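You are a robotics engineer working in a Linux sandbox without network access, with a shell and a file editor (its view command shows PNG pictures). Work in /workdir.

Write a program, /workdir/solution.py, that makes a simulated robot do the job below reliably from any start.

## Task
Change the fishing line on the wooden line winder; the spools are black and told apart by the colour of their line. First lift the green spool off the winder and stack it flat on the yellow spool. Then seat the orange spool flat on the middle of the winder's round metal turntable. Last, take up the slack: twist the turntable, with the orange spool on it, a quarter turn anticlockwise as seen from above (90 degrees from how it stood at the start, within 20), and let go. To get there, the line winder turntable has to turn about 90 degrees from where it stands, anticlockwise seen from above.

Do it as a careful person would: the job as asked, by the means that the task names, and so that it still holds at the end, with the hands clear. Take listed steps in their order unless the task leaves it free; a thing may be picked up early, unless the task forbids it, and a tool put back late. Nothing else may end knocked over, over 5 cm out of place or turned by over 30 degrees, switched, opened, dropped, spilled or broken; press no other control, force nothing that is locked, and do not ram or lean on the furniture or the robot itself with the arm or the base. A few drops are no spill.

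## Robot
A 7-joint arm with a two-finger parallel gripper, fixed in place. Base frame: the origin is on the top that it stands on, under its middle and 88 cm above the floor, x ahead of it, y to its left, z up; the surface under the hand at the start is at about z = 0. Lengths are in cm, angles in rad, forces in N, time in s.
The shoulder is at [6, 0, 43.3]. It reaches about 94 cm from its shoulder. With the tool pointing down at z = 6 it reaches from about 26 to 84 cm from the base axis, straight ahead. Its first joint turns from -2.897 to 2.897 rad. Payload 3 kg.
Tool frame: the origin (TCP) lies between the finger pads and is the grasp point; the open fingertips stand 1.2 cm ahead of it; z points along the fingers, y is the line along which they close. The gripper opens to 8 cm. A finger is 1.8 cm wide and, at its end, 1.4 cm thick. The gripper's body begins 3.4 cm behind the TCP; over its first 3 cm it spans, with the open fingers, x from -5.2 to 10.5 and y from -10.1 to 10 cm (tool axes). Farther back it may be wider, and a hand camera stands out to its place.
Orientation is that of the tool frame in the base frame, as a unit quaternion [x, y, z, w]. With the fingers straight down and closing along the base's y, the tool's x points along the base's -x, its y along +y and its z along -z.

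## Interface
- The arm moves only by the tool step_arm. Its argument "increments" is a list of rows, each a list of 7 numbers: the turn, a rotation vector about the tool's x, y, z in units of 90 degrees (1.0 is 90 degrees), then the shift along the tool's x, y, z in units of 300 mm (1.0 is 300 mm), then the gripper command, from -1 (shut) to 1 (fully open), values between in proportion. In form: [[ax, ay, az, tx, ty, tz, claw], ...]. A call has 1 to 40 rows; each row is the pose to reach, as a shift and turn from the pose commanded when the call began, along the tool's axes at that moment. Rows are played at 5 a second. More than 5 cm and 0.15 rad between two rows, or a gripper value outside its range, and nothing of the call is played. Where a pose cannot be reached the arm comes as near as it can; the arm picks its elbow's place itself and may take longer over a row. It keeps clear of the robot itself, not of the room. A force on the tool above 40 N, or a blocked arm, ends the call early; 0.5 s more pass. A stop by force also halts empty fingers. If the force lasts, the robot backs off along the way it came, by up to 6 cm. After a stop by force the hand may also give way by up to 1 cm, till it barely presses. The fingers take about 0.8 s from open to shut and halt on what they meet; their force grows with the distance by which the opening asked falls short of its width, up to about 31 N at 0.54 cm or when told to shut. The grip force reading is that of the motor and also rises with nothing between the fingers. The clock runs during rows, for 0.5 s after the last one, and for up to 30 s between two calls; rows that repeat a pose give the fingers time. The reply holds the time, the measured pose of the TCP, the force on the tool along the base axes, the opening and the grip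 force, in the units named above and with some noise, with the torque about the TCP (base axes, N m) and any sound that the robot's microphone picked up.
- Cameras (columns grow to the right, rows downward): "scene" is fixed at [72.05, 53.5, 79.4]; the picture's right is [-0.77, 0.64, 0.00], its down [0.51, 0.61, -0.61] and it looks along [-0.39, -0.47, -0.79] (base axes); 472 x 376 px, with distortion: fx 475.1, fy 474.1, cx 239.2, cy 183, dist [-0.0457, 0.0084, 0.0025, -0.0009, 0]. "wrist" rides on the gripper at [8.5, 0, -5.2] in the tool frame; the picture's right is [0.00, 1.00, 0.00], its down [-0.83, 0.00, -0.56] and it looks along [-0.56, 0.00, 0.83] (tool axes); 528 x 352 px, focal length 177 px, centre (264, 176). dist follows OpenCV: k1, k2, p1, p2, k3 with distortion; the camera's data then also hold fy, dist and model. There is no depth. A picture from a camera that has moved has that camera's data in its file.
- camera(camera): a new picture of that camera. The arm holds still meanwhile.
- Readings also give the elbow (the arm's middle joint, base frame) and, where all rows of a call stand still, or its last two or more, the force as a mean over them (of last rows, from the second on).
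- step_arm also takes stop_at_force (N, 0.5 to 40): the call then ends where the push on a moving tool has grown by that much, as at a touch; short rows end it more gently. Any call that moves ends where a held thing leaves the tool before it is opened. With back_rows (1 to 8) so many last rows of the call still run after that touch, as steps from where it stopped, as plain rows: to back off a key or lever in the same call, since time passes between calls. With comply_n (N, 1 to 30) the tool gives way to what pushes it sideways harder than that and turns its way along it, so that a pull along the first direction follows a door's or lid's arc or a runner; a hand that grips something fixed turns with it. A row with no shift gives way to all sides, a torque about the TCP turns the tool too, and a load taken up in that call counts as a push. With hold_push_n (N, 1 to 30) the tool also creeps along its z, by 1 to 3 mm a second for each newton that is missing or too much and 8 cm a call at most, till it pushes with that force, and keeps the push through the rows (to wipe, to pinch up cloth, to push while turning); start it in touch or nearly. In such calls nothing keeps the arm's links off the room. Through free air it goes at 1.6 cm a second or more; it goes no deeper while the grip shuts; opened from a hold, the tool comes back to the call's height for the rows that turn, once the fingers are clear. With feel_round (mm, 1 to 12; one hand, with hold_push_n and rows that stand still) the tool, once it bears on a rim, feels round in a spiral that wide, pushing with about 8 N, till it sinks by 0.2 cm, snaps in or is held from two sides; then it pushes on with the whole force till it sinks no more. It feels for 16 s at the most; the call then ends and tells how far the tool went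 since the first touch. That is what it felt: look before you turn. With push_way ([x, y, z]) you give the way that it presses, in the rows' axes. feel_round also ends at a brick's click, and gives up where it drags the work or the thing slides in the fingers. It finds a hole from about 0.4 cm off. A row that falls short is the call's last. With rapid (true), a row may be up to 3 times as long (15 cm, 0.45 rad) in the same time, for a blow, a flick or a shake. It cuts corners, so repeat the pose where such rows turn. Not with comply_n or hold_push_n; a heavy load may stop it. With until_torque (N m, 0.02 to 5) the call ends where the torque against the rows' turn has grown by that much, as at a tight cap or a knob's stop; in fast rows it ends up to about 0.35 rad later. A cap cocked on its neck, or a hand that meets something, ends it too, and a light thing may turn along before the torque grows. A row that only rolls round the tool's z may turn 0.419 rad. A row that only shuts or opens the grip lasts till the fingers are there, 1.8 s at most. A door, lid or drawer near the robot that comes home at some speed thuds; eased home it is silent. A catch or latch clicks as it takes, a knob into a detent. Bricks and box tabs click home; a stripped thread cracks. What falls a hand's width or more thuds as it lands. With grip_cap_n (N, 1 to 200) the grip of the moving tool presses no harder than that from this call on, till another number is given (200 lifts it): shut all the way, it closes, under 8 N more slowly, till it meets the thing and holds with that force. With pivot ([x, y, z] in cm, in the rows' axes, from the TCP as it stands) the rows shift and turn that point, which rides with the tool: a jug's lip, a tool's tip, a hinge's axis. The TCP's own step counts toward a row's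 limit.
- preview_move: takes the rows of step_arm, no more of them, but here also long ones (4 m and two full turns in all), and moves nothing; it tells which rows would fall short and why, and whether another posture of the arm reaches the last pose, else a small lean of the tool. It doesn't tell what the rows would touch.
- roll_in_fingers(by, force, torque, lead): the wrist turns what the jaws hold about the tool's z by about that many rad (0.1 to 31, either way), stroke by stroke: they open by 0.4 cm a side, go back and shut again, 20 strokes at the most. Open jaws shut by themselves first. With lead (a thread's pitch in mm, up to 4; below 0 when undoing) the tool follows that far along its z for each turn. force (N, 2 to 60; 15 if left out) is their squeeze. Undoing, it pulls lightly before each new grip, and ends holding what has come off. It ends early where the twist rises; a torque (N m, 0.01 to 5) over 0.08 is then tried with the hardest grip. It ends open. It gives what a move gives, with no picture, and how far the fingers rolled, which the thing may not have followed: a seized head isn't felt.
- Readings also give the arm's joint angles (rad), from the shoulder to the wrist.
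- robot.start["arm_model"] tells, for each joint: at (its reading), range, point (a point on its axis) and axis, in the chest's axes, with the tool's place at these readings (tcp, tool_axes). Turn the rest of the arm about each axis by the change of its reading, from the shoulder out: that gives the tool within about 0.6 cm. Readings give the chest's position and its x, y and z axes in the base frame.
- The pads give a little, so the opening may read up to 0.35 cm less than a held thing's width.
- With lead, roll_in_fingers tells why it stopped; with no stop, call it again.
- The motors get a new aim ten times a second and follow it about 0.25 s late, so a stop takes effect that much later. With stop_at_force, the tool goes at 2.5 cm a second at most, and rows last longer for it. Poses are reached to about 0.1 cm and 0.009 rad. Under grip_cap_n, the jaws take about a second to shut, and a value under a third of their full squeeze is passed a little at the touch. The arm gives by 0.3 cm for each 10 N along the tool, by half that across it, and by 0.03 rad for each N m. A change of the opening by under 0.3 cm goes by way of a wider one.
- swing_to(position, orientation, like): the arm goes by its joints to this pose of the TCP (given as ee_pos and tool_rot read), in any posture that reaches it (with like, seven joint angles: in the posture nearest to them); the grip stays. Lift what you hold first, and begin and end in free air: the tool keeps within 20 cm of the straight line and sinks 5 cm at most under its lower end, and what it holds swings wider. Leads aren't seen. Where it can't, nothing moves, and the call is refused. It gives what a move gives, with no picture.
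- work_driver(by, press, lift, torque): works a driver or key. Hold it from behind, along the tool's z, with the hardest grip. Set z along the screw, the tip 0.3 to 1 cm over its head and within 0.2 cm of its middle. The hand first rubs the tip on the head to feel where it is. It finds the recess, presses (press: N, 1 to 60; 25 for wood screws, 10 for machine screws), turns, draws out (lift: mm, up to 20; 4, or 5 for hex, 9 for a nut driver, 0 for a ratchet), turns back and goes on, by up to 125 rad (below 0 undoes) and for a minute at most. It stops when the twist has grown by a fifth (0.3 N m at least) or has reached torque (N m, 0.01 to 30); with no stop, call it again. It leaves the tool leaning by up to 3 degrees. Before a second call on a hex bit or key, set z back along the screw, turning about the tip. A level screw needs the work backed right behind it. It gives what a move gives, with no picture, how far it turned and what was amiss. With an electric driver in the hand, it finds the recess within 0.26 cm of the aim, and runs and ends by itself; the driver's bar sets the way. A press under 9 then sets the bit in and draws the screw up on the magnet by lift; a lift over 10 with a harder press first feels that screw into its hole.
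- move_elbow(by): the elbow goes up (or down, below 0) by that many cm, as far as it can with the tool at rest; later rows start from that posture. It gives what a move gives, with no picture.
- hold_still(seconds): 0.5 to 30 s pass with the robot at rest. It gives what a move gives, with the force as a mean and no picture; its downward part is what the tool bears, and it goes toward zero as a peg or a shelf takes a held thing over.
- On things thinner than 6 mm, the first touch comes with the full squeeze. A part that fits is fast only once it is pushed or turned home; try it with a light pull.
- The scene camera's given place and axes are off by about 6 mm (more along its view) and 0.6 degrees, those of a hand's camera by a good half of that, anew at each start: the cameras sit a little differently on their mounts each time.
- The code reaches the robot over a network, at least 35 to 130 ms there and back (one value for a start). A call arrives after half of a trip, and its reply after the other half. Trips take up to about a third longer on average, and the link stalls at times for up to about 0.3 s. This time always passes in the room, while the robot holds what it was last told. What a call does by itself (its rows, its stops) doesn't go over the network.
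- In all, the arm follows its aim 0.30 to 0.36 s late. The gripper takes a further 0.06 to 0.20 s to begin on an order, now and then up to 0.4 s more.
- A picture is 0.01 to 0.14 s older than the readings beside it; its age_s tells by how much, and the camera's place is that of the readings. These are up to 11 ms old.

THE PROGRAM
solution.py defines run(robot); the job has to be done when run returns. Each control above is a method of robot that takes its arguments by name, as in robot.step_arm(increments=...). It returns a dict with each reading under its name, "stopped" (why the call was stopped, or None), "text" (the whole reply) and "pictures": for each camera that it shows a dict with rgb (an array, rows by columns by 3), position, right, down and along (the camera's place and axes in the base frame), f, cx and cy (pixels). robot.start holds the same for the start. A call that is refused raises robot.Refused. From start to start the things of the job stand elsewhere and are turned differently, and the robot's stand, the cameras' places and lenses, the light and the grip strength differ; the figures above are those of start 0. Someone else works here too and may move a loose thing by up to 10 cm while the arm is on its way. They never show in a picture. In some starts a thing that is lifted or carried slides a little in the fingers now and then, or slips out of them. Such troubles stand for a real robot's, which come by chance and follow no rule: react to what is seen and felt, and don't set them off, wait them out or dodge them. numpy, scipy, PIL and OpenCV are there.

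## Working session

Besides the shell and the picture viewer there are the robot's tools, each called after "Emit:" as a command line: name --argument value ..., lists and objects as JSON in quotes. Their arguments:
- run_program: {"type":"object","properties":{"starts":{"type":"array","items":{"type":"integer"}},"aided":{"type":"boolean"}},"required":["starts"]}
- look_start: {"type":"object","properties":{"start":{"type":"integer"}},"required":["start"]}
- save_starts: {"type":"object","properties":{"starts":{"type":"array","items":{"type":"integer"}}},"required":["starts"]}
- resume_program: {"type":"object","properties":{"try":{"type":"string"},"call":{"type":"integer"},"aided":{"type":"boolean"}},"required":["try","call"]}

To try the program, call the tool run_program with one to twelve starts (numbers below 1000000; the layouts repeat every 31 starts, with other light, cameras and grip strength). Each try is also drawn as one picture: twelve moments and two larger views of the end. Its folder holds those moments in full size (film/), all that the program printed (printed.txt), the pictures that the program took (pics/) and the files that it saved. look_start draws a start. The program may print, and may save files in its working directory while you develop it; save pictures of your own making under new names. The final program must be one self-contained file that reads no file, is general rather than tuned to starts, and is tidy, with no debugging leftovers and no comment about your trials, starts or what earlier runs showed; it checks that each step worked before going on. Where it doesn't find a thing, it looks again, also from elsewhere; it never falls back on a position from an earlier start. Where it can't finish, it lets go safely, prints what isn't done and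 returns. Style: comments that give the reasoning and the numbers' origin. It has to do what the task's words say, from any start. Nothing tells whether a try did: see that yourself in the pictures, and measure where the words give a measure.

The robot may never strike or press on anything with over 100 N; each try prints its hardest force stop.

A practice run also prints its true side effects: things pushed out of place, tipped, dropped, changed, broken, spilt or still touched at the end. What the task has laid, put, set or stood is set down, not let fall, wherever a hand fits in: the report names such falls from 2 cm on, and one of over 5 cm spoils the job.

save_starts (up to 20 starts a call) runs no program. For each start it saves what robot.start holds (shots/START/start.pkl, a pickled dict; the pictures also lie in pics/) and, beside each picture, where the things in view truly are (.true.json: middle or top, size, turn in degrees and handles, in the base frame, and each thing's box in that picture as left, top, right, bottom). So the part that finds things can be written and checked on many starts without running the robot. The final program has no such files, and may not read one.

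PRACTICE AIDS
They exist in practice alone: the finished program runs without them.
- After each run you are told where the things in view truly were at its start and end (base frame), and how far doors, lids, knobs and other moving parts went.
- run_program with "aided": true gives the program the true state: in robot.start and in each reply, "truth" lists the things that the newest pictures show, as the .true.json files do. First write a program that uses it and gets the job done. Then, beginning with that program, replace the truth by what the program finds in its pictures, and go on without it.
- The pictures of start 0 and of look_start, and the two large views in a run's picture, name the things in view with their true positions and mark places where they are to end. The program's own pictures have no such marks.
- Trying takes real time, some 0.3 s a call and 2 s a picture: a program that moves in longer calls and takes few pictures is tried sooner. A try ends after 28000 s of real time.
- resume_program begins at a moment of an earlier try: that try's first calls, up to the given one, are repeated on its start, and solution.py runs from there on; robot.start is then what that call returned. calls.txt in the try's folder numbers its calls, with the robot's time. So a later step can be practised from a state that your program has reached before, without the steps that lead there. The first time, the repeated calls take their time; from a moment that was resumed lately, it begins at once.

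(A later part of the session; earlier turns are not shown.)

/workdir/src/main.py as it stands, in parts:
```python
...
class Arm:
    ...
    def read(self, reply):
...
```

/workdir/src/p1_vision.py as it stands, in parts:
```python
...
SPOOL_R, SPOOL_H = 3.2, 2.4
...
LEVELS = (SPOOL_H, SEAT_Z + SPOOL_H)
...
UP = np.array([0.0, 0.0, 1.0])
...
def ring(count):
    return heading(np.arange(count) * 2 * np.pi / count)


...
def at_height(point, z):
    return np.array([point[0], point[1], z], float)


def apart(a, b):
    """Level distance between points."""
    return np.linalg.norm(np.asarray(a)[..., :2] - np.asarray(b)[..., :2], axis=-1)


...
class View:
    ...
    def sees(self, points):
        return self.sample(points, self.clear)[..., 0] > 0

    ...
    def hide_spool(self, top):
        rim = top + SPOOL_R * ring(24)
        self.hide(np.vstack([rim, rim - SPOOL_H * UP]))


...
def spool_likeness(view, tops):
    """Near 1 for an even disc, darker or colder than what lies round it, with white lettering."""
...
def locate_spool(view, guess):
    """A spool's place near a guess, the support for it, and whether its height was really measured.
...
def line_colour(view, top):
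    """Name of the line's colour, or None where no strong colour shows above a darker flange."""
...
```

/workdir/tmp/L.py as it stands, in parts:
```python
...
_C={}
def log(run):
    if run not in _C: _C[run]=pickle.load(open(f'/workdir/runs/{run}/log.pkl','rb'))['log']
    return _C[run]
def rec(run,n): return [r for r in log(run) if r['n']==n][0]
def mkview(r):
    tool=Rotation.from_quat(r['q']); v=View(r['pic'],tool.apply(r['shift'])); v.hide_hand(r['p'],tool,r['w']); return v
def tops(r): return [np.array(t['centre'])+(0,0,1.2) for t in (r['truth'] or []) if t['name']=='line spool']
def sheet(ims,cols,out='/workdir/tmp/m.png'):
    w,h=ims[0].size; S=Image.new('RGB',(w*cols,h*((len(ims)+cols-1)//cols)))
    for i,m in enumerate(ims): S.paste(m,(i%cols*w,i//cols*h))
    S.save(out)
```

Emit:
run_program --starts '[35,2,5,22,9,10,12,13]' --aided true

```text
start 35: the program ran to its end; ended at 181 s after 127 calls; force stops 0; side effects: none; picture: runs/021_start35/film.png
truly, at the start (base frame, cm): line spool middle [52.9, 9.0, 3.5], turned 136.0 degrees; line spool middle [22.0, 16.3, 1.2], turned -92.0 degrees; line spool middle [45.8, 33.0, 1.2], turned 53.0 degrees; line winder's spool seat top [53.7, 9.9, 2.3], turned -135.0 degrees; line winder turntable middle [53.7, 9.9, 2.1], turned to -0.0 degrees (shut 0.0, open 360.0); line winder crank middle [36.8, -0.1, 14.0], turned to -0.0 degrees (shut 0.0, open 360.0); lure drawer middle [13.2, -30.2, 23.4], slid to 0.0 (shut 0.0, open 17.0); spool drawer middle [13.2, -30.2, 14.2], slid to 0.0 (shut 0.0, open 17.0)
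truly, at the end (base frame, cm): line spool middle [22.0, 16.2, 3.6], turned -88.0 degrees; line spool middle [22.0, 16.3, 1.2], turned -92.0 degrees; line spool middle [54.0, 9.8, 3.5], turned 44.0 degrees; line winder's spool seat top [53.7, 9.9, 2.3], turned -47.0 degrees; line winder turntable middle [53.7, 9.9, 2.1], turned to 87.9 degrees (shut 0.0, open 360.0); line winder crank middle [36.8, -0.1, 14.0], turned to -0.0 degrees (shut 0.0, open 360.0); empty can middle [65.1, 33.9, 5.8], turned -75.0 degrees
truly, parts that move: line winder turntable turns from 0 (shut) to 360 (open) degrees: -0 at the start, -0 to 88.6 on the way, 87.9 at the end; line winder crank turns from 0 (shut) to 360 (open) degrees: -0 at the start, -0 to -0 on the way, -0 at the end; lure drawer slides from 0 (shut) to 170 (open) mm: 0 at the start, 0 to 0 on the way, 0 at the end; spool drawer slides from 0 (shut) to 170 (open) mm: 0 at the start, 0 to 0 on the way, 0 at the end
Done; the turntable has turned 88 degrees.
calls 127 previews 31 pics 36 sim 181 real 415 slips 0 searches 0

start 2: the program ran to its end; ended at 215 s after 193 calls; force stops 0; side effects: none; picture: runs/021_start2/film.png
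truly, at the start (base frame, cm): line spool middle [64.3, 13.4, 3.5], turned 135.0 degrees; line spool middle [35.6, 20.6, 1.2], turned 86.0 degrees; line spool middle [56.6, 38.8, 1.2], turned 97.0 degrees; line winder's spool seat top [64.3, 13.4, 2.3], turned -135.0 degrees; line winder turntable middle [64.3, 13.4, 2.1], turned to -0.0 degrees (shut 0.0, open 360.0); line winder crank middle [47.4, 3.5, 14.0], turned to -0.0 degrees (shut 0.0, open 360.0); lure drawer middle [23.8, -26.7, 23.4], slid to 0.0 (shut 0.0, open 17.0); spool drawer middle [23.8, -26.7, 14.2], slid to 0.0 (shut 0.0, open 17.0); sinker drawer middle [23.8, -26.7, 5.0], slid to 0.0 (shut 0.0, open 17.0); snorkel middle [65.0, 0.9, 60.8], turned -135.0 degrees
truly, at the end (base frame, cm): line spool middle [35.5, 20.6, 3.6], turned 135.0 degrees; line spool middle [35.6, 20.6, 1.2], turned 86.0 degrees; line spool middle [64.7, 13.8, 3.5], turned -99.0 degrees; line winder's spool seat top [64.3, 13.4, 2.3], turned -42.0 degrees; line winder turntable middle [64.3, 13.4, 2.1], turned to 93.1 degrees (shut 0.0, open 360.0); line winder crank middle [47.4, 3.5, 14.0], turned to -0.0 degrees (shut 0.0, open 360.0)
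truly, parts that move: line winder turntable turns from 0 (shut) to 360 (open) degrees: -0 at the start, -1 to 93.1 on the way, 93.1 at the end; line winder crank turns from 0 (shut) to 360 (open) degrees: -0 at the start, -0 to -0 on the way, -0 at the end; lure drawer slides from 0 (shut) to 170 (open) mm: 0 at the start, 0 to 0 on the way, 0 at the end; spool drawer slides from 0 (shut) to 170 (open) mm: 0 at the start, 0 to 0 on the way, 0 at the end; sinker drawer slides from 0 (shut) to 170 (open) mm: 0 at the start, 0 to 0 on the way, 0 at the end
Done; the turntable has turned 90 degrees.
calls 193 previews 58 pics 49 sim 214 real 502 slips 1 searches 1

start 5: the program ran to its end; ended at 445 s after 298 calls; force stops 0; side effects: none; picture: runs/021_start5/film.png
truly, at the start (base frame, cm): line spool middle [64.3, 13.4, 3.5], turned 135.0 degrees; line spool middle [32.5, 23.9, 1.2], turned -40.0 degrees; line spool middle [56.6, 28.2, 1.2], turned 135.0 degrees; line winder's spool seat top [64.3, 13.4, 2.3], turned -135.0 degrees; line winder turntable middle [64.3, 13.4, 2.1], turned to -0.0 degrees (shut 0.0, open 360.0)
truly, at the end (base frame, cm): line spool middle [32.6, 23.9, 3.6], turned 135.0 degrees; line spool middle [32.5, 23.9, 1.2], turned -40.0 degrees; line spool middle [64.5, 13.4, 3.5], turned -162.0 degrees; line winder's spool seat top [64.3, 13.4, 2.3], turned -45.0 degrees; line winder turntable middle [64.3, 13.4, 2.1], turned to 90.0 degrees (shut 0.0, open 360.0); line winder crank middle [47.4, 3.5, 14.0], turned to -0.0 degrees (shut 0.0, open 360.0)
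truly, parts that move: line winder turntable turns from 0 (shut) to 360 (open) degrees: -0 at the start, -0 to 90 on the way, 90 at the end; line winder crank turns from 0 (shut) to 360 (open) degrees: -0 at the start, -0 to -0 on the way, -0 at the end
Trying again: the green spool could not be seen at rest.
Trying again: the green spool could not be seen at rest.
Done; the turntable has turned 89 degrees.
calls 298 previews 116 pics 79 sim 445 real 873 slips 0 searches 21

start 22: the program ran to its end; ended at 173 s after 140 calls; force stops 0; side effects: none; picture: runs/021_start22/film.png
truly, at the start (base frame, cm): line spool middle [53.7, 9.9, 3.5], turned 135.0 degrees; line spool middle [15.2, 31.0, 1.2], turned 176.0 degrees; line spool middle [31.7, 40.5, 1.2], turned -149.0 degrees; line winder's spool seat top [53.7, 9.9, 2.3], turned -135.0 degrees; line winder turntable middle [53.7, 9.9, 2.1], turned to -0.0 degrees (shut 0.0, open 360.0); line winder crank middle [36.8, -0.1, 14.0], turned to -0.0 degrees (shut 0.0, open 360.0); lure drawer middle [13.2, -30.2, 23.4], slid to 0.0 (shut 0.0, open 17.0)
truly, at the end (base frame, cm): line spool middle [15.2, 30.9, 3.6], turned 176.0 degrees; line spool middle [15.2, 31.0, 1.2], turned 176.0 degrees; empty can middle [49.1, 49.9, 5.8], turned -75.0 degrees; line winder crank middle [36.8, -0.1, 14.0], turned to -0.0 degrees (shut 0.0, open 360.0)
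truly, parts that move: line winder turntable turns from 0 (shut) to 360 (open) degrees: -0 at the start, -0 to 93.6 on the way, 93.6 at the end; line winder crank turns from 0 (shut) to 360 (open) degrees: -0 at the start, -0 to -0 on the way, -0 at the end; lure drawer slides from 0 (shut) to 170 (open) mm: 0 at the start, 0 to 0 on the way, 0 at the end
Done; the turntable has turned 91 degrees.
calls 140 previews 36 pics 39 sim 173 real 397 slips 0 searches 0

start 9: the program ran to its end; ended at 254 s after 186 calls; force stops 0; side effects: none; picture: runs/021_start9/film.png
truly, at the start (base frame, cm): line spool middle [64.3, 13.4, 3.5], turned 135.0 degrees; line spool middle [27.9, 35.8, 1.2], turned -168.0 degrees; line spool middle [44.7, 39.2, 1.2], turned 139.0 degrees; line winder's spool seat top [64.3, 13.4, 2.3], turned -135.0 degrees; line winder turntable middle [64.3, 13.4, 2.1], turned to -0.0 degrees (shut 0.0, open 360.0); line winder crank middle [47.4, 3.5, 14.0], turned to -0.0 degrees (shut 0.0, open 360.0); snorkel middle [65.0, 0.9, 60.8], turned -135.0 degrees
truly, at the end (base frame, cm): line spool middle [27.6, 35.8, 3.6], turned 139.0 degrees; line spool middle [27.9, 35.8, 1.2], turned -168.0 degrees; line spool middle [64.4, 13.6, 3.5], turned 4.0 degrees; line winder's spool seat top [64.3, 13.4, 2.3], turned -42.0 degrees; line winder turntable middle [64.3, 13.4, 2.1], turned to 93.3 degrees (shut 0.0, open 360.0); line winder crank middle [47.4, 3.5, 14.0], turned to -0.0 degrees (shut 0.0, open 360.0)
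truly, parts that move: line winder turntable turns from 0 (shut) to 360 (open) degrees: -0 at the start, -1 to 93.3 on the way, 93.3 at the end; line winder crank turns from 0 (shut) to 360 (open) degrees: -0 at the start, -0 to -0 on the way, -0 at the end
#55 heard: thud
Done; the turntable has turned 91 degrees.
calls 186 previews 47 pics 49 sim 254 real 531 slips 1 searches 0

start 10: the program ran to its end; ended at 181 s after 145 calls; force stops 0; side effects: none; picture: runs/021_start10/film.png
truly, at the start (base frame, cm): line spool middle [60.8, 9.9, 3.5], turned 135.0 degrees; line spool middle [24.9, 24.2, 1.2], turned 153.0 degrees; line spool middle [53.2, 33.1, 1.2], turned 117.0 degrees; line winder's spool seat top [60.8, 9.9, 2.3], turned -135.0 degrees; line winder turntable middle [60.8, 9.9, 2.1], turned to -0.0 degrees (shut 0.0, open 360.0); line winder crank middle [43.9, -0.1, 14.0], turned to -0.0 degrees (shut 0.0, open 360.0); lure drawer middle [20.3, -30.2, 23.4], slid to 0.0 (shut 0.0, open 17.0); spool drawer middle [20.3, -30.2, 14.2], slid to 0.0 (shut 0.0, open 17.0); sinker drawer middle [20.3, -30.2, 5.0], slid to 0.0 (shut 0.0, open 17.0)
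truly, at the end (base frame, cm): line spool middle [24.8, 24.3, 3.6], turned 117.0 degrees; line spool middle [24.9, 24.2, 1.2], turned 153.0 degrees; line spool middle [61.0, 9.7, 3.5], turned -95.0 degrees; line winder's spool seat top [60.8, 9.9, 2.3], turned -41.0 degrees; line winder turntable middle [60.8, 9.9, 2.1], turned to 93.8 degrees (shut 0.0, open 360.0); line winder crank middle [43.9, -0.1, 14.0], turned to -0.0 degrees (shut 0.0, open 360.0)
truly, parts that move: line winder turntable turns from 0 (shut) to 360 (open) degrees: -0 at the start, -0 to 93.8 on the way, 93.8 at the end; line winder crank turns from 0 (shut) to 360 (open) degrees: -0 at the start, -0 to -0 on the way, -0 at the end; lure drawer slides from 0 (shut) to 170 (open) mm: 0 at the start, 0 to 0 on the way, 0 at the end; spool drawer slides from 0 (shut) to 170 (open) mm: 0 at the start, 0 to 0 on the way, 0 at the end; sinker drawer slides from 0 (shut) to 170 (open) mm: 0 at the start, 0 to 0 on the way, 0 at the end
Done; the turntable has turned 91 degrees.
calls 145 previews 38 pics 40 sim 181 real 433 slips 0 searches 1

start 12: the program ran to its end; ended at 177 s after 135 calls; force stops 0; side effects: none; picture: runs/021_start12/film.png
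truly, at the start (base frame, cm): line spool middle [57.3, 6.4, 3.5], turned 135.0 degrees; line spool middle [34.5, 19.4, 1.2], turned -40.0 degrees; line spool middle [49.4, 26.8, 1.2], turned -44.0 degrees; line winder's spool seat top [57.3, 6.4, 2.3], turned -135.0 degrees; line winder turntable middle [57.3, 6.4, 2.1], turned to -0.0 degrees (shut 0.0, open 360.0)
truly, at the end (base frame, cm): line spool middle [34.5, 19.3, 3.6], turned 135.0 degrees; line spool middle [34.5, 19.4, 1.2], turned -40.0 degrees; line spool middle [57.0, 6.9, 3.5], turned 46.0 degrees; line winder's spool seat top [57.3, 6.4, 2.3], turned -44.0 degrees; line winder turntable middle [57.3, 6.4, 2.1], turned to 91.4 degrees (shut 0.0, open 360.0); line winder crank middle [40.4, -3.6, 14.0], turned to -0.0 degrees (shut 0.0, open 360.0); empty can middle [67.0, 32.0, 5.8], turned -75.0 degrees; empty can middle [76.2, 22.8, 5.8], turned -175.0 degrees
truly, parts that move: line winder turntable turns from 0 (shut) to 360 (open) degrees: -0 at the start, -0.2 to 91.5 on the way, 91.4 at the end; line winder crank turns from 0 (shut) to 360 (open) degrees: -0 at the start, -0 to -0 on the way, -0 at the end
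Done; the turntable has turned 92 degrees.
calls 135 previews 34 pics 38 sim 177 real 397 slips 0 searches 0

start 13: the program ran to its end; ended at 175 s after 134 calls; force stops 0; side effects: none; picture: runs/021_start13/film.png
truly, at the start (base frame, cm): line spool middle [60.8, 9.9, 3.5], turned 135.0 degrees; line spool middle [21.5, 33.4, 1.2], turned 83.0 degrees; line spool middle [39.2, 46.0, 1.2], turned 115.0 degrees; line winder's spool seat top [60.8, 9.9, 2.3], turned -135.0 degrees; line winder turntable middle [60.8, 9.9, 2.1], turned to -0.0 degrees (shut 0.0, open 360.0); line winder crank middle [43.9, -0.1, 14.0], turned to -0.0 degrees (shut 0.0, open 360.0); snorkel middle [61.5, -2.7, 60.8], turned -135.0 degrees
truly, at the end (base frame, cm): line spool middle [21.4, 33.4, 3.6], turned 135.0 degrees; line spool middle [21.5, 33.4, 1.2], turned 83.0 degrees; line spool middle [60.9, 10.0, 3.5], turned -131.0 degrees; line winder's spool seat top [60.8, 9.9, 2.3], turned -45.0 degrees; line winder turntable middle [60.8, 9.9, 2.1], turned to 89.9 degrees (shut 0.0, open 360.0); line winder crank middle [43.9, -0.1, 14.0], turned to -0.0 degrees (shut 0.0, open 360.0); empty can middle [59.9, 46.2, 5.8], turned -75.0 degrees
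truly, parts that move: line winder turntable turns from 0 (shut) to 360 (open) degrees: -0 at the start, -0.5 to 89.9 on the way, 89.9 at the end; line winder crank turns from 0 (shut) to 360 (open) degrees: -0 at the start, -0 to -0 on the way, -0 at the end
Done; the turntable has turned 87 degrees.
calls 134 previews 34 pics 38 sim 174 real 422 slips 0 searches 0
```

```bash
cd /workdir; cat tmp/tr.sh; cat tmp/L.py; tmp/tr.sh 021_start5 15 110 190
```

```text
#!/bin/bash
# compact trace: tmp/tr.sh run first last
grep -v '^reaches NO' runs/$1/trace.txt | sed -n "$2,$3p" | sed -E 's/^move (#[0-9]+) t[0-9]+ .*-> /\1 /; s/ stop_at_force/ sf/; s/ w(7\.9.|8\.0.)//; s/ F\[ ?-?[01] +-?[01] +-?[01]\]//; s/ +/ /g; s/ j7 [-0-9.]+//' | cut -c1-${4:-200}
import pickle,sys,numpy as np,glob,os
sys.path.insert(0,'/workdir/src')
import importlib.util
src=open('/workdir/src/p1_vision.py').read()+open('/workdir/src/p2_arm.py').read()+open('/workdir/src/p3_job.py').read()
exec(src)
from PIL import Image,ImageDraw
_C={}
def log(run):
    if run not in _C: _C[run]=pickle.load(open(f'/workdir/runs/{run}/log.pkl','rb'))['log']
    return _C[run]
def rec(run,n): return [r for r in log(run) if r['n']==n][0]
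def mkview(r):
    tool=Rotation.from_quat(r['q']); v=View(r['pic'],tool.apply(r['shift'])); v.hide_hand(r['p'],tool,r['w']); return v
def tops(r): return [np.array(t['centre'])+(0,0,1.2) for t in (r['truth'] or []) if t['name']=='line spool']
def sheet(ims,cols,out='/workdir/tmp/m.png'):
    w,h=ims[0].size; S=Image.new('RGB',(w*cols,h*((len(ims)+cols-1)//cols)))
    for i,m in enumerate(ims): S.paste(m,(i%cols*w,i//cols*h))
    S.save(out)
#28 (55.1 24.3 15.1 106) L7 W-32 j5 0.5 
#30 (65.7 16.9 8.1 105) L8 W-25 j5 0.5 
#33 (64.5 16.2 8.1 151) L5 W-22 j5 0.3 
lean_to 10.5 -> 9.3 W-26
#37 (64.3 14.6 8.0 195) L6 W-23 j5 0.4 
#40 (67.5 10.3 13.0 136) L10 W-25 j5 0.6 
measure_turntable True seat [64.36 13.41 2.3 ] phase 15 shift [ 0.37 0.14 -0.24]
lean_to 16.9 -> 16.0 W-31
#46 (64.1 11.3 8.0 263) L10 W-25 j5 0.7 
look #47 orange[56.83 28.02 2.4 ] e[ 0.23 -0.18 0. ] yellow[32.81 24. 2.4 ] e[0.31 0.1 0. ]
#50 (62.4 18.0 15.0 112) L18 W-37 j5 1.0 
look #51 green[64.3 13.48 4.7 ] e[-0. 0.08 -0. ] orange[56.83 28.02 2.4 ] e[ 0.23 -0.18 0. ]
search green
#54 (64.0 11.5 8.0 263) L10 W-25 j5 0.7 
look #55 orange[56.83 28.02 2.4 ] e[ 0.23 -0.18 0. ] yellow[32.81 24. 2.4 ] e[0.31 0.1 0. ]
#58 (62.4 18.1 15.1 112) L17 W-37 j5 1.0 
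look #59 green[64.34 13.47 4.7 ] e[ 0.04 0.07 -0. ] orange[56.83 28.02 2.4 ] e[ 0.23 -0.18 0. ]
search green
#62 (64.1 11.5 8.0 263) L10 W-25 j5 0.7 
look #63 orange[56.83 28.02 2.4 ] e[ 0.23 -0.18 0. ] yellow[32.81 24. 2.4 ] e[0.31 0.1 0. ]
#66 (62.4 18.0 14.9 113) L18 W-38 j5 1.0 
look #67 green[64.32 13.47 4.7 ] e[ 0.02 0.07 -0. ] orange[56.83 28.02 2.4 ] e[ 0.23 -0.18 0. ]
search green
#70 (64.0 11.5 8.1 262) L10 W-26 j5 0.7 
look #71 orange[56.83 28.02 2.4 ] e[ 0.23 -0.18 0. ] yellow[32.81 24. 2.4 ] e[0.31 0.1 0. ]
#74 (62.3 18.1 15.0 113) F[2 0 0] L18 W-37 j5 1.0 
look #75 green[64.33 13.47 4.7 ] e[ 0.03 0.07 -0. ] orange[56.83 28.02 2.4 ] e[ 0.23 -0.18 0. ]
search green
#78 (64.1 11.5 7.9 263) L10 W-26 j5 0.7 
look #79 orange[56.83 28.02 2.4 ] e[ 0.23 -0.18 0. ] yellow[32.81 24. 2.4 ] e[0.31 0.1 0. ]
#82 (62.4 18.0 15.1 113) L18 W-38 j5 1.0 
look #83 green[64.36 13.48 4.7 ] e[ 0.06 0.08 -0. ] orange[56.83 28.02 2.4 ] e[ 0.23 -0.18 0. ]
search green
#86 (64.1 11.5 8.0 262) L10 W-26 j5 0.7 
look #87 orange[56.83 28.02 2.4 ] e[ 0.23 -0.18 0. ] yellow[32.81 24. 2.4 ] e[0.31 0.1 0. ]
#90 (62.4 18.0 15.0 113) L18 W-38 j5 1.0 
look #91 green[64.34 13.45 4.7 ] e[ 0.04 0.05 -0. ] orange[56.83 28.02 2.4 ] e[ 0.23 -0.18 0. ]
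search green
#94 (64.0 11.5 7.9 263) L10 W-26 j5 0.7 
look #95 orange[56.83 28.02 2.4 ] e[ 0.23 -0.18 0. ] yellow[32.81 24. 2.4 ] e[0.31 0.1 0. ]
#98 (62.4 18.1 15.0 113) L18 W-38 j5 1.0 
look #99 green[64.36 13.45 4.7 ] e[ 0.06 0.05 -0. ] orange[56.83 28.02 2.4 ] e[ 0.23 -0.18 0. ]
search green
#102 (64.1 11.4 8.0 262) L10 W-26 j5 0.7 
look #103 orange[56.83 28.02 2.4 ] e[ 0.23 -0.18 0. ] yellow[32.81 24. 2.4 ] e[0.31 0.1 0. ]
#106 (62.4 18.1 15.1 112) L18 W-38 j5 1.0 
look #107 green[64.31 13.51 4.7 ] e[ 0.01 0.11 -0. ] orange[56.83 28.02 2.4 ] e[ 0.23 -0.18 0. ]
search green
#110 (64.1 11.5 8.0 263) L10 W-26 j5 0.7 
look #111 orange[56.83 28.02 2.4 ] e[ 0.23 -0.18 0. ] yellow[32.81 24. 2.4 ] e[0.31 0.1 0. ]
#114 (62.3 18.1 15.0 112) L18 W-38 j5 1.0 
look #115 green[64.34 13.44 4.7 ] e[ 0.04 0.04 -0. ] orange[56.83 28.02 2.4 ] e[ 0.23 -0.18 0. ]
search green
#118 (64.0 11.4 8.0 262) L10 W-26 j5 0.7 
look #119 orange[56.83 28.02 2.4 ] e[ 0.23 -0.18 0. ] yellow[32.81 24. 2.4 ] e[0.31 0.1 0. ]
#122 (62.5 18.1 15.1 112) L18 W-38 j5 1.0 
look #123 green[64.32 13.45 4.7 ] e[ 0.02 0.05 -0. ] orange[56.83 28.02 2.4 ] e[ 0.23 -0.18 0. ]
search green
stack_green [] raised Blocked('the green spool could not be seen at rest')
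#126 (64.0 11.4 8.1 263) L10 W-26 j5 0.7 
look #127 orange[56.83 28.02 2.4 ] e[ 0.23 -0.18 0. ] yellow[32.81 24. 2.4 ] e[0.31 0.1 0. ]
#130 (62.4 18.1 14.9 113) L18 W-38 j5 1.0 
look #131 green[64.3 13.47 4.7 ] e[-0. 0.07 -0. ] orange[56.83 28.02 2.4 ] e[ 0.23 -0.18 0. ]
search green
#134 (64.0 11.4 8.0 262) L11 W-26 j5 0.7 
look #135 orange[56.83 28.02 2.4 ] e[ 0.23 -0.18 0. ] yellow[32.81 24. 2.4 ] e[0.31 0.1 0. ]
#138 (62.4 18.1 15.0 113) L18 W-38 j5 1.0 
look #139 green[64.33 13.47 4.7 ] e[ 0.03 0.07 -0. ] orange[56.83 28.02 2.4 ] e[ 0.23 -0.18 0. ]
search green
#142 (64.0 11.5 8.0 262) L11 W-26 j5 0.7 
look #143 orange[56.83 28.02 2.4 ] e[ 0.23 -0.18 0. ] yellow[32.81 24. 2.4 ] e[0.31 0.1 0. ]
#146 (62.4 18.1 14.9 113) L18 W-38 j5 1.0 
look #147 green[64.35 13.5 4.7 ] e[ 0.05 0.1 -0. ] orange[56.83 28.02 2.4 ] e[ 0.23 -0.18 0. ]
search green
#150 (64.0 11.5 7.9 262) L11 W-26 j5 0.8 
look #151 orange[56.83 28.02 2.4 ] e[ 0.23 -0.18 0. ] yellow[32.81 24. 2.4 ] e[0.31 0.1 0. ]
#154 (62.4 18.1 15.1 113) L18 W-38 j5 1.0 
look #155 green[64.35 13.53 4.7 ] e[ 0.05 0.13 -0. ] orange[56.83 28.02 2.4 ] e[ 0.23 -0.18 0. ]
search green
#158 (64.0 11.6 8.0 263) L11 W-26 j5 0.8 
look #159 orange[56.83 28.02 2.4 ] e[ 0.23 -0.18 0. ] yellow[32.81 24. 2.4 ] e[0.31 0.1 0. ]
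#162 (62.5 18.1 15.0 112) L18 W-38 j5 1.1 
look #163 green[64.37 13.47 4.7 ] e[ 0.07 0.07 -0. ] orange[56.83 28.02 2.4 ] e[ 0.23 -0.18 0. ]
search green
#166 (64.1 11.5 7.9 262) L11 W-26 j5 0.8 
look #167 orange[56.83 28.02 2.4 ] e[ 0.23 -0.18 0. ] yellow[32.81 24. 2.4 ] e[0.31 0.1 0. ]
#170 (62.4 18.1 15.0 113) L18 W-38 j5 1.1 
look #171 green[64.29 13.43 4.7 ] e[-0.01 0.03 -0. ] orange[56.83 28.02 2.4 ] e[ 0.23 -0.18 0. ]
search green
#174 (64.1 11.4 8.0 263) L11 W-27 j5 0.8 
look #175 orange[56.83 28.02 2.4 ] e[ 0.23 -0.18 0. ] yellow[32.81 24. 2.4 ] e[0.31 0.1 0. ]
#178 (63.1 18.3 15.0 102) L18 W-38 j5 1.1 
look #179 green[64.32 13.48 4.7 ] e[ 0.02 0.08 -0. ] orange[56.83 28.02 2.4 ] e[ 0.23 -0.18 0. ]
search green
#182 (64.1 11.5 8.0 263) L11 W-27 j5 0.8 
look #183 orange[56.83 28.02 2.4 ] e[ 0.23 -0.18 0. ] yellow[32.81 24. 2.4 ] e[0.31 0.1 0. ]
```

```bash
cd /workdir; tmp/tr.sh 021_start9 20 75 200; echo; tmp/tr.sh 021_start12 38 100 200
```

```text
#39 (64.2 14.8 8.0 194) L6 W-21 j5 0.4 
#42 (67.6 10.2 13.1 133) L10 W-23 j5 0.6 
measure_turntable True seat [64.37 13.57 2.3 ] phase 15 shift [ 0.5 0.13 -0.4 ]
lean_to 17.1 -> 16.2 W-30
#48 (64.1 11.5 8.1 263) L10 W-25 j5 0.7 
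look #49 green[64.35 13.42 4.7 ] e[ 0.05 0.02 -0. ] yellow[27.94 35.92 2.4 ] e[0.04 0.12 0. ]
#50 (64.4 13.5 4.2 263) L10 W-24 j5 0.7 sf
set_grip -1 w6.18
#52 (64.4 13.4 6.6 263) w6.18 L10 W-25 j5 0.7 step
NOTE heard: thud
move [[[64.4, 13.4, 15.0, 4.6], [55.4, 24.3, 15.0, 4.6], [55.4, 24.3, 6.6, 4.6]], 2.0] raised Slipped()
stack_green [] raised Slipped()
set_grip 1
#57 (55.4 24.4 13.0 263) L10 W-33 j5 0.6 step
#60 (54.0 25.7 8.0 136) L17 W-40 j5 1.1 
look #61 green[53.87 24.9 2.4 ] e[ 0.07 -0. 0. ]
#64 (52.5 26.1 8.2 136) L17 W-41 j5 1.1 
look #65 green[53.83 24.85 2.4 ] e[ 0.03 -0.05 0. ]
#66 (53.6 25.1 2.0 136) L17 W-39 j5 1.2 sf
set_grip -1 w6.16
#68 (53.7 25.0 6.5 136) w6.16 L17 W-40 j5 1.1 step
#71 (28.1 36.2 6.5 148) w6.16 L14 W-50 j5 1.3 
look #72 orange[44.64 39.22 2.4 ] e[-0.06 0.02 0. ] yellow[27.94 35.88 2.4 ] e[0.04 0.08 0. ] green[28.55 36.04 6.93] e[0.15 0.04 0.03]
#75 (27.5 36.0 6.6 148) w6.16 L14 W-50 j5 1.3 
look #76 orange[44.64 39.22 2.4 ] e[-0.06 0.02 0. ] yellow[27.89 35.83 2.4 ] e[-0.01 0.03 0. ] green[27.97 35.83 7.12] e[0.17 0.03 0.02]
#77 (27.3 35.9 6.6 148) w6.16 L14 W-50 j5 1.3 
#78 (27.3 35.9 4.4 148) w6.16 L14 W-50 j5 1.3 TOUCH sf
look #79 yellow[27.94 35.81 2.4 ] e[0.04 0.01 0. ] green[27.74 35.79 4.88] e[ 0.14 -0.01 0.08]
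set_grip 1
#81 (27.3 36.1 8.0 148) L13 W-49 j5 1.2 step
stack_green False
#84 (26.1 36.8 8.1 148) L13 W-49 j5 1.2 
look #85 green[27.82 35.75 4.7 ] e[ 0.22 -0.05 -0.1 ] yellow[27.98 35.84 2.4 ] e[0.08 0.04 0. ]
stack_green True
#88 (43.0 40.2 8.2 148) L14 W-47 j5 1.0 
look #89 orange[44.75 39.27 2.4 ] e[0.05 0.07 0. ] yellow[27.71 35.79 2.4 ] e[-0.19 -0.01 0. ]
#90 (44.7 39.3 1.8 148) L14 W-46 j5 1.1 sf
set_grip -1 w6.19
#92 (44.7 39.5 6.5 148) w6.19 L14 W-46 j5 1.0 step
#95 (55.3 24.3 6.5 222) w6.19 L10 W-32 j5 0.8 
#97 (64.5 13.7 6.7 223) w6.19 L10 W-26 j5 0.7 
look #98 orange[64.53 13.74 7.37] e[0.03 0.04 0.07]
#99 (64.3 13.4 6.6 223) w6.19 L10 W-26 j5 0.7 
#100 (64.4 13.4 4.1 223) w6.19 L11 W-25 j5 0.8 TOUCH sf
look #101 orange[64.46 13.38 4.8 ] e[-0.04 -0.12 0.1 ]
set_grip 1
#103 (64.4 13.5 8.0 223) L11 W-26 j5 0.7 step
seat_orange False
#106 (64.2 11.5 8.1 262) L8 W-23 j5 0.6 
look #107 orange[64.43 13.44 4.7 ] e[ 0.03 -0.06 -0. ] yellow[27.71 35.79 2.4 ] e[-0.19 -0.01 0. ]
seat_orange True
#110 (64.2 11.5 8.0 262) L8 W-23 j5 0.6 
look #111 orange[64.46 13.47 4.7 ] e[ 0.06 -0.03 -0. ] yellow[27.71 35.79 2.4 ] e[-0.19 -0.01 0. ]
seat_orange True
#114 (62.1 13.4 7.8 173) L12 W-28 j5 0.9 sf
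look #115 orange[64.51 13.5 4.7 ] e[ 0.11 -0. -0. ]

look #66 green[34.56 19.61 4.7 ] e[ 0.06 0.31 -0.1 ] orange[49.53 26.88 2.4 ] e[0.13 0.08 0. ] yellow[34.56 19.37 2.4 ] e[ 0.06 -0.03 0. ]
stack_green True
#69 (49.5 24.8 8.2 264) L8 W-33 j5 0.7 
look #70 green[33.85 19.59 4.7 ] e[-0.65 0.29 -0.1 ] orange[49.46 26.86 2.4 ] e[0.06 0.06 0. ] yellow[34.56 19.37 2.4 ] e[ 0.06 -0.03 0. ]
#71 (49.4 26.9 2.1 264) L7 W-32 j5 0.7 sf
set_grip -1 w6.23
#73 (49.4 27.0 6.5 264) w6.23 L8 W-33 j5 0.7 step
#76 (48.2 17.3 6.7 264) w6.23 L7 W-29 j5 0.8 
#78 (57.2 6.6 6.6 264) w6.23 L8 W-22 j5 0.7 
look #79 green[33.85 19.59 4.7 ] e[-0.65 0.29 -0.1 ] yellow[34.56 19.37 2.4 ] e[ 0.06 -0.03 0. ] orange[57.26 6.57 7. ] e[-0.04 0.07 0.1 ]
#80 (57.1 6.6 6.6 264) w6.23 L8 W-22 j5 0.7 
#81 (57.2 6.7 4.4 264) w6.23 L8 W-22 j5 0.7 TOUCH sf
look #82 yellow[34.56 19.37 2.4 ] e[ 0.06 -0.03 0. ] orange[57.18 6.59 4.82] e[-0.02 -0.01 0.12]
set_grip 1
#84 (57.1 6.9 8.0 264) L8 W-22 j5 0.7 step
seat_orange False
#87 (57.0 4.6 8.1 264) L8 W-21 j5 0.7 
look #88 green[33.85 19.59 4.7 ] e[-0.65 0.29 -0.1 ] orange[57.26 6.67 4.7 ] e[ 0.06 0.07 -0. ] yellow[34.56 19.37 2.4 ] e[ 0.06 -0.03 0. ]
seat_orange True
#91 (57.1 4.7 8.0 264) L8 W-21 j5 0.7 
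look #92 green[33.85 19.59 4.7 ] e[-0.65 0.29 -0.1 ] orange[57.26 6.67 4.7 ] e[ 0.06 0.07 -0. ] yellow[34.56 19.37 2.4 ] e[ 0.06 -0.03 0. ]
seat_orange True
#95 (55.4 6.6 7.8 177) L12 W-26 j5 0.9 sf
look #96 orange[57.19 6.69 4.7 ] e[-0.01 0.09 -0. ]
#97 (57.1 6.8 4.5 177) L12 W-25 j5 0.9 sf
set_grip -1 w6.23
turn_shown hand 0 est -1 peak -3 contrast 0.06
#100 (57.1 6.8 4.5 192) w6.23 F[-2 1 8] L11 W-24 j5 0.9 turn hold_push_n
turn_shown hand 15 est 14 peak -2 contrast 0.06
#102 (57.1 6.7 4.5 207) w6.23 F[-1 -1 7] L9 W-23 j5 0.8 turn hold_push_n
turn_shown hand 30 est 29 peak -2 contrast 0.06
#104 (57.1 6.7 4.5 222) w6.23 F[-3 0 6] L8 W-22 j5 0.7 turn hold_push_n
turn_shown hand 45 est 45 peak 0 contrast 0.06
#106 (57.2 6.8 4.5 237) w6.23 F[-1 -1 7] L7 W-21 j5 0.6 turn hold_push_n
turn_shown hand 60 est 60 peak 1 contrast 0.06
#108 (57.1 6.8 4.5 252) w6.19 F[-1 -1 7] L6 W-19 j5 0.5 turn hold_push_n
turn_shown hand 75 est 75 peak 3 contrast 0.05
#110 (57.1 6.7 4.5 267) w6.19 F[-3 -1 8] L5 W-19 j5 0.4 turn hold_push_n
turn_shown hand 90 est 92 peak 3 contrast 0.05
#112 (57.0 6.8 4.5 267) w6.19 L4 W-18 j5 0.4 
set_grip 1
#114 (57.0 6.8 8.0 267) L5 W-20 j5 0.4 step
turn_shown hand 90 est 92 peak 1 contrast 0.05
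twist False
#118 (57.2 4.5 8.2 267) L4 W-18 j5 0.4 
look #119 green[33.85 19.59 4.7 ] e[-0.65 0.29 -0.1 ] orange[57.08 7.01 4.7 ] e[ 0.08 0.11 -0. ] yellow[34.56 19.37 2.4 ] e[ 0.06 -0.03 0. ]
#122 (57.1 5.0 7.9 267) L5 W-19 j5 0.4 
look #123 green[33.85 19.59 4.7 ] e[-0.65 0.29 -0.1 ] orange[57.04 6.95 4.7 ] e[ 0.04 0.05 -0. ] yellow[34.56 19.37 2.4 ] e[ 0.06 -0.03 0. ]
seat_orange True
twist True
#126 (48.1 17.4 14.8 267) L4 W-28 j5 0.3 
#128 (33.9 17.6 8.0 267) L0 W-27 j5 0.5 
look #129 green[34.51 19.64 4.7 ] e[ 0.01 0.34 -0.1 ] yellow[34.58 19.39 2.4 ] e[ 0.08 -0.01 0. ]
#132 (34.3 17.7 8.0 267) L1 W-27 j5 0.5 
look #133 green[34.54 19.61 4.7 ] e[ 0.04 0.31 -0.1 ] yellow[34.57 19.39 2.4 ] e[ 0.07 -0.01 0. ]
stack_green True
#135 (36.4 19.1 24.0 267) L-3 W-27 j5 -0.2 
```

```bash
cd /workdir; cat > tmp/t.py <<'EOF'
exec(open('/workdir/tmp/L.py').read())
ims=[]
for run,n in (('021_start5',47),('021_start5',51),('021_start12',None)):
    if n is None:
        r=[r for r in log(run) if r['tag'].startswith('view') and 'measure' in r['tag']][-1] if False else [r for r in log(run) if abs(r['p'][2]-13)<0.3][0]
    else: r=rec(run,n)
    v=mkview(r); print(run,r['n'],r['tag'])
    if n:
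        g=r['spools']['green']; top,s,m=locate_spool(v,g); print(g,top,s,m,line_colour(v,top))
    ims.append(Image.fromarray(r['pic']['rgb']).resize((792,528),Image.LANCZOS))
ims.append(Image.fromarray(np.uint8(255*(rec('021_start5',47)['pic']['rgb']/255.)**0.45)).resize((792,528),Image.LANCZOS))
sheet(ims,2)
EOF
python tmp/t.py; grep measure_t runs/021_*/trace.txt; for r in runs/021_*; do echo $r $(grep turn_shown $r/trace.txt | awk '{print $NF}' | tr '\n' ' '); done; grep -c ' 15.0 .* w6' runs/021_*/trace.txt
```

```text
021_start5 47 look/approach
[64.38090589 13.40765327  4.70001345] [64.35879646 13.47411538  4.7       ] 0.27679636029868704 True None
021_start5 51 look/search
runs/021_start10/trace.txt:measure_turntable True seat [60.77  9.98  2.3 ] phase 15 shift [-0.19 -0.12 -0.31]
runs/021_start12/trace.txt:measure_turntable True seat [57.22  6.61  2.3 ] phase 15 shift [ 0.45 -0.14 -0.54]
runs/021_start13/trace.txt:measure_turntable True seat [60.72  9.9   2.3 ] phase 15 shift [-0.19  0.1  -0.3 ]
runs/021_start2/trace.txt:measure_turntable True seat [64.48 13.63  2.3 ] phase 15 shift [0.03 0.34 0.27]
runs/021_start22/trace.txt:measure_turntable True seat [53.82  9.96  2.3 ] phase 15 shift [-0.64  0.04  0.15]
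runs/021_start35/trace.txt:measure_turntable True seat [53.68 10.07  2.3 ] phase 15 shift [ 0.2   0.22 -0.08]
runs/021_start5/trace.txt:measure_turntable True seat [64.36 13.41  2.3 ] phase 15 shift [ 0.37  0.14 -0.24]
runs/021_start9/trace.txt:measure_turntable True seat [64.37 13.57  2.3 ] phase 15 shift [ 0.5   0.13 -0.4 ]
runs/021_start10 0.09 0.10 0.10 0.08 0.08 0.07 0.06 0.08
runs/021_start12 0.06 0.06 0.06 0.06 0.06 0.05 0.05 0.05
runs/021_start13 0.09 0.09 0.09 0.05 0.11 0.11 0.11 0.11
runs/021_start2 0.10 0.08 0.11 0.07 0.09 0.09 0.08 0.08 0.08
runs/021_start22 0.12 0.16 0.12 0.10 0.11 0.09 0.09 0.08
runs/021_start35 0.06 0.08 0.06 0.06 0.05 0.05 0.05 0.06
runs/021_start5 0.12 0.11 0.12 0.09 0.09 0.07 0.07 0.10
runs/021_start9 0.09 0.08 0.09 0.11 0.09 0.08 0.08 0.08 0.09 0.10 0.09 0.12
runs/021_start10/trace.txt:1
runs/021_start12/trace.txt:1
runs/021_start13/trace.txt:1
runs/021_start2/trace.txt:1
runs/021_start22/trace.txt:1
runs/021_start35/trace.txt:0
runs/021_start5/trace.txt:1
runs/021_start9/trace.txt:0Traceback (most recent call last):
  File "/workdir/tmp/t.py", line 9, in <module>
    g=r['spools']['green']; top,s,m=locate_spool(v,g); print(g,top,s,m,line_colour(v,top))
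      ~~~~~~~~~~~^^^^^^^^^
KeyError: 'green'
```

View /workdir/tmp/m.png

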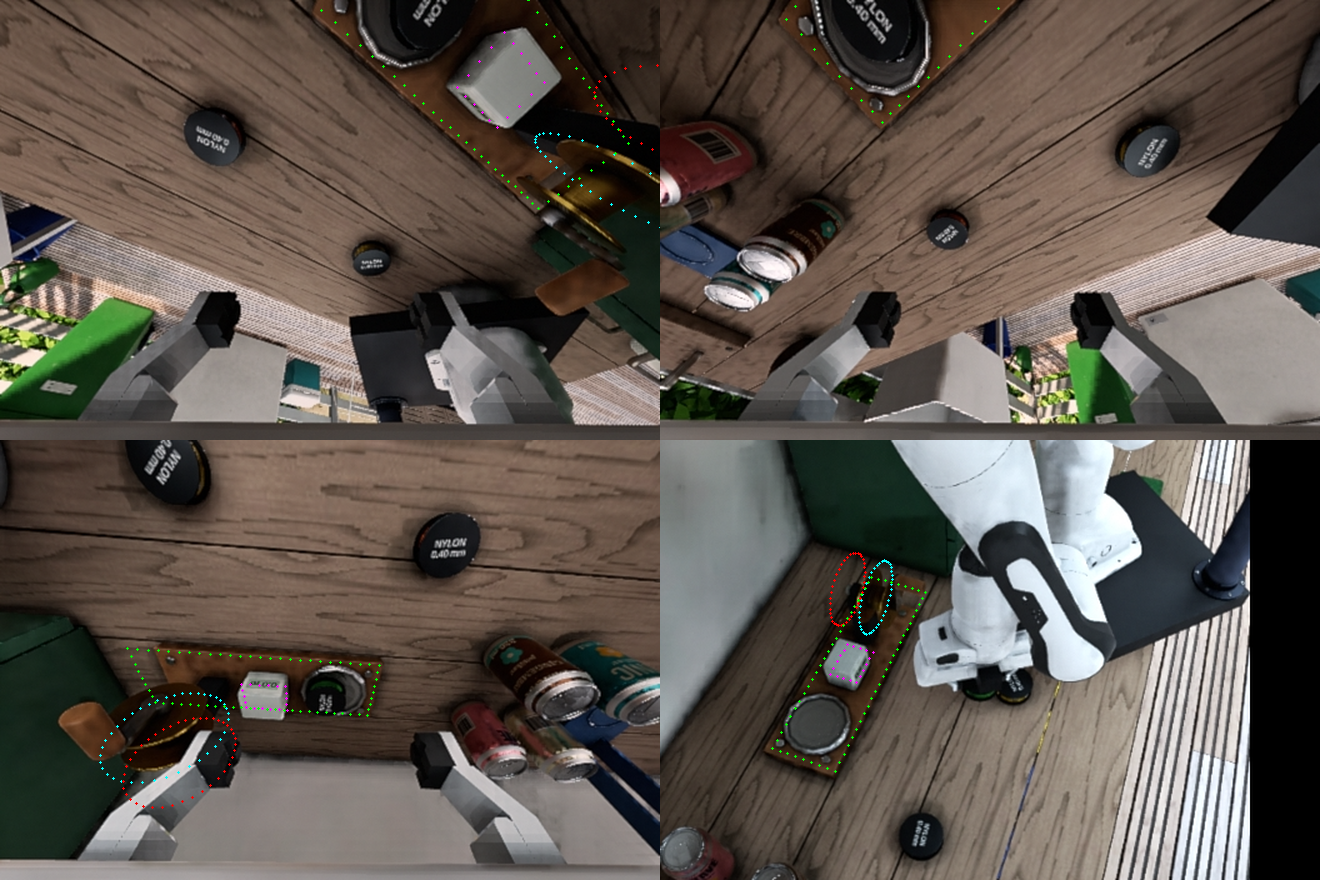

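```bash
cd /workdir; cat > tmp/t.py <<'EOF'
exec(open('/workdir/tmp/L.py').read())
ims=[]
for run,n in (('021_start5',47),('021_start5',51),('021_start12',None)):
    if n is None:
        r=[r for r in log(run) if abs(r['p'][2]-13)<0.3][0]
    else: r=rec(run,n)
    v=mkview(r); print(run,r['n'],r['tag'])
    if n:
        g=np.array([64.35,13.45,4.7]); top,s,m=locate_spool(v,g); print(g,top,s,m,line_colour(v,top))
    ims.append(Image.fromarray(r['pic']['rgb']).resize((660,440),Image.LANCZOS))
ims.append(Image.fromarray(np.uint8(255*(rec('021_start5',47)['pic']['rgb']/255.)**0.45)).resize((660,440),Image.LANCZOS))
sheet(ims,2)
EOF
python tmp/t.py
```

```text
021_start5 47 look/approach
[64.35 13.45  4.7 ] [64.34977982 13.47222222  4.7       ] 0.27882447162148905 True None
021_start5 51 look/search
[64.35 13.45  4.7 ] [64.30555556 13.47222222  4.7       ] 0.4085284309959574 False green
021_start12 42 rim/g
```

View /workdir/tmp/m.png

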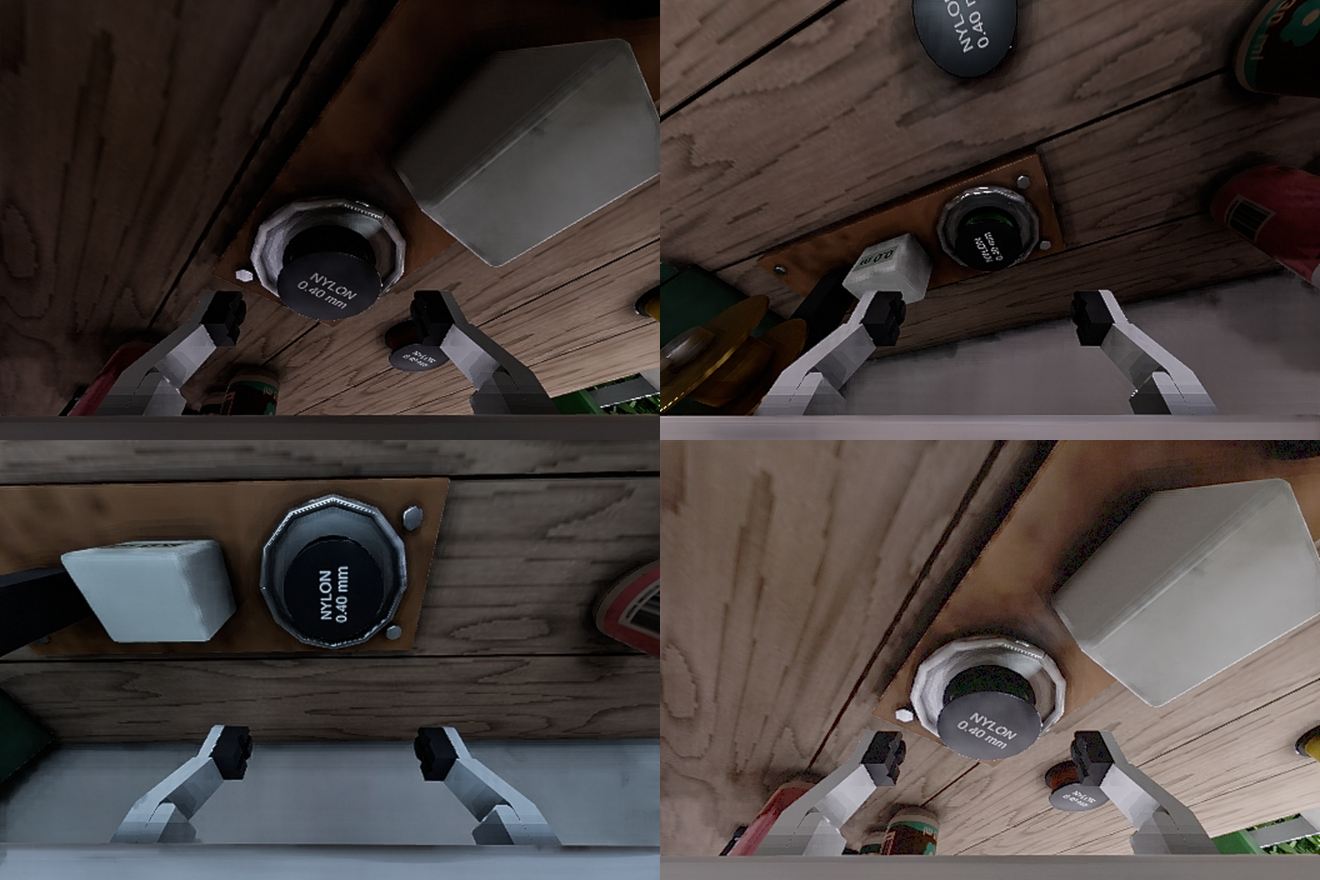

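```bash
cd /workdir; ls runs/*/log.pkl | wc -l; nproc; cat > tmp/supp.py <<'EOF'
exec(open('/workdir/tmp/L.py').read())
import multiprocessing as mp
def one(run):
    out=[]; rng=np.random.default_rng(0)
    L=log(run)
    for r in L:
        if r['cam']!='wrist' or not r['tag'].startswith('look') or r['seat'] is None: continue
        T=tops(r); v=mkview(r)
        if r['held']:
            h=min(T,key=lambda t:np.linalg.norm(t-r['p'])); v.hide_spool(h); T=[t for t in T if t is not h]
        for t in T:
            if np.linalg.norm(t-v.eye)<22 and v.sees(t+2.65*ring(16)).mean()>0.3:
                above=[u for u in T if apart(u,t)<2 and u[2]>t[2]+1]
                vv=mkview(r)
                if r['held']: vv.hide_spool(h)
                if above: vv.hide_spool(above[0])
                top,s,m=locate_spool(vv,at_height(t,min(LEVELS,key=lambda z:abs(z-t[2]))))
                out.append((run,r['n'],'real',bool(r['held']),bool(above),m,s,line_colour(vv,top),float(spool_likeness(vv,top[None])[0]),float(np.linalg.norm(top-t))))
        cands=[r['seat']+SPOOL_H*UP]+[at_height(r['p']+np.r_[rng.uniform(-6,6,2),0],z) for z in (2.4,2.4,4.7)]
        for g in cands:
            if np.linalg.norm(g-v.eye)<22 and all(apart(g,t)>5 for t in T) and v.sees(g+2.65*ring(16)).mean()>0.3:
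                top,s,m=locate_spool(v,g)
                out.append((run,r['n'],'seat' if g is cands[0] else 'bench',bool(r['held']),False,m,s,line_colour(v,top),float(spool_likeness(v,top[None])[0]),float(np.linalg.norm(top-g))))
    _C.clear()
    return out
runs=[p.split('/')[-2] for p in sorted(glob.glob('/workdir/runs/02*/log.pkl'))]
with mp.Pool(4) as P: R=sum(P.map(one,runs),[])
pickle.dump(R,open('/workdir/tmp/supp.pkl','wb'))
for kind in ('real','seat','bench'):
  for held in (False,True):
    for above in (False,True):
      for m in (True,False):
        S=[x for x in R if x[2]==kind and x[3]==held and x[4]==above and x[5]==m]
        if S:
            s=np.array([x[6] for x in S]); l=np.array([x[8] for x in S])
            print(kind,'held',held,'under',above,'meas',m,len(S),'supp',np.round(np.percentile(s,[0,2,10,50,90,98,100]),2),'nocol %.2f'%np.mean([x[7] is None for x in S]),'like',np.round(np.percentile(l,[0,5,50,95,100]),2))
EOF
time python tmp/supp.py
```

```text
38
2
real held False under False meas True 222 supp [0.23 0.24 0.29 0.44 0.56 0.61 0.62] nocol 0.13 like [0.44 0.65 0.92 0.99 1.03]
real held False under False meas False 50 supp [0.34 0.38 0.39 0.42 0.5  0.59 0.6 ] nocol 0.44 like [-0.    0.42  0.95  1.02  1.02]
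real held False under True meas False 51 supp [0.33 0.38 0.47 0.56 0.73 0.74 0.75] nocol 0.10 like [0.1 0.1 0.1 0.1 0.1]
real held True under False meas True 5 supp [0.17 0.18 0.21 0.38 0.44 0.44 0.44] nocol 0.20 like [0.09 0.21 0.74 0.89 0.91]
real held True under False meas False 30 supp [0.29 0.31 0.36 0.52 0.65 0.67 0.69] nocol 0.00 like [-0.03 -0.02  0.04  0.43  0.93]
seat held False under False meas False 5 supp [0.08 0.09 0.14 0.26 0.31 0.33 0.33] nocol 1.00 like [-0.16 -0.15  0.01  0.08  0.09]
seat held True under False meas False 1 supp [0.11 0.11 0.11 0.11 0.11 0.11 0.11] nocol 1.00 like [-0.41 -0.41 -0.41 -0.41 -0.41]
bench held False under False meas True 280 supp [-0.19 -0.16 -0.11 -0.02  0.07  0.11  0.18] nocol 0.98 like [-1.88 -1.07 -0.42 -0.04  0.32]
bench held False under False meas False 109 supp [-0.17 -0.13 -0.1   0.01  0.07  0.16  0.3 ] nocol 0.95 like [-2.34 -1.51 -0.43 -0.02  0.14]
bench held True under False meas True 47 supp [-0.13 -0.08 -0.05  0.01  0.08  0.1   0.19] nocol 1.00 like [-1.96 -1.14 -0.28 -0.06 -0.03]
bench held True under False meas False 79 supp [-0.1  -0.09 -0.06  0.03  0.22  0.26  0.28] nocol 1.00 like [-2.07 -1.39 -0.11  0.04  0.1 ]
real	0m22.617s
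user	0m34.906s
sys	0m5.062s
```

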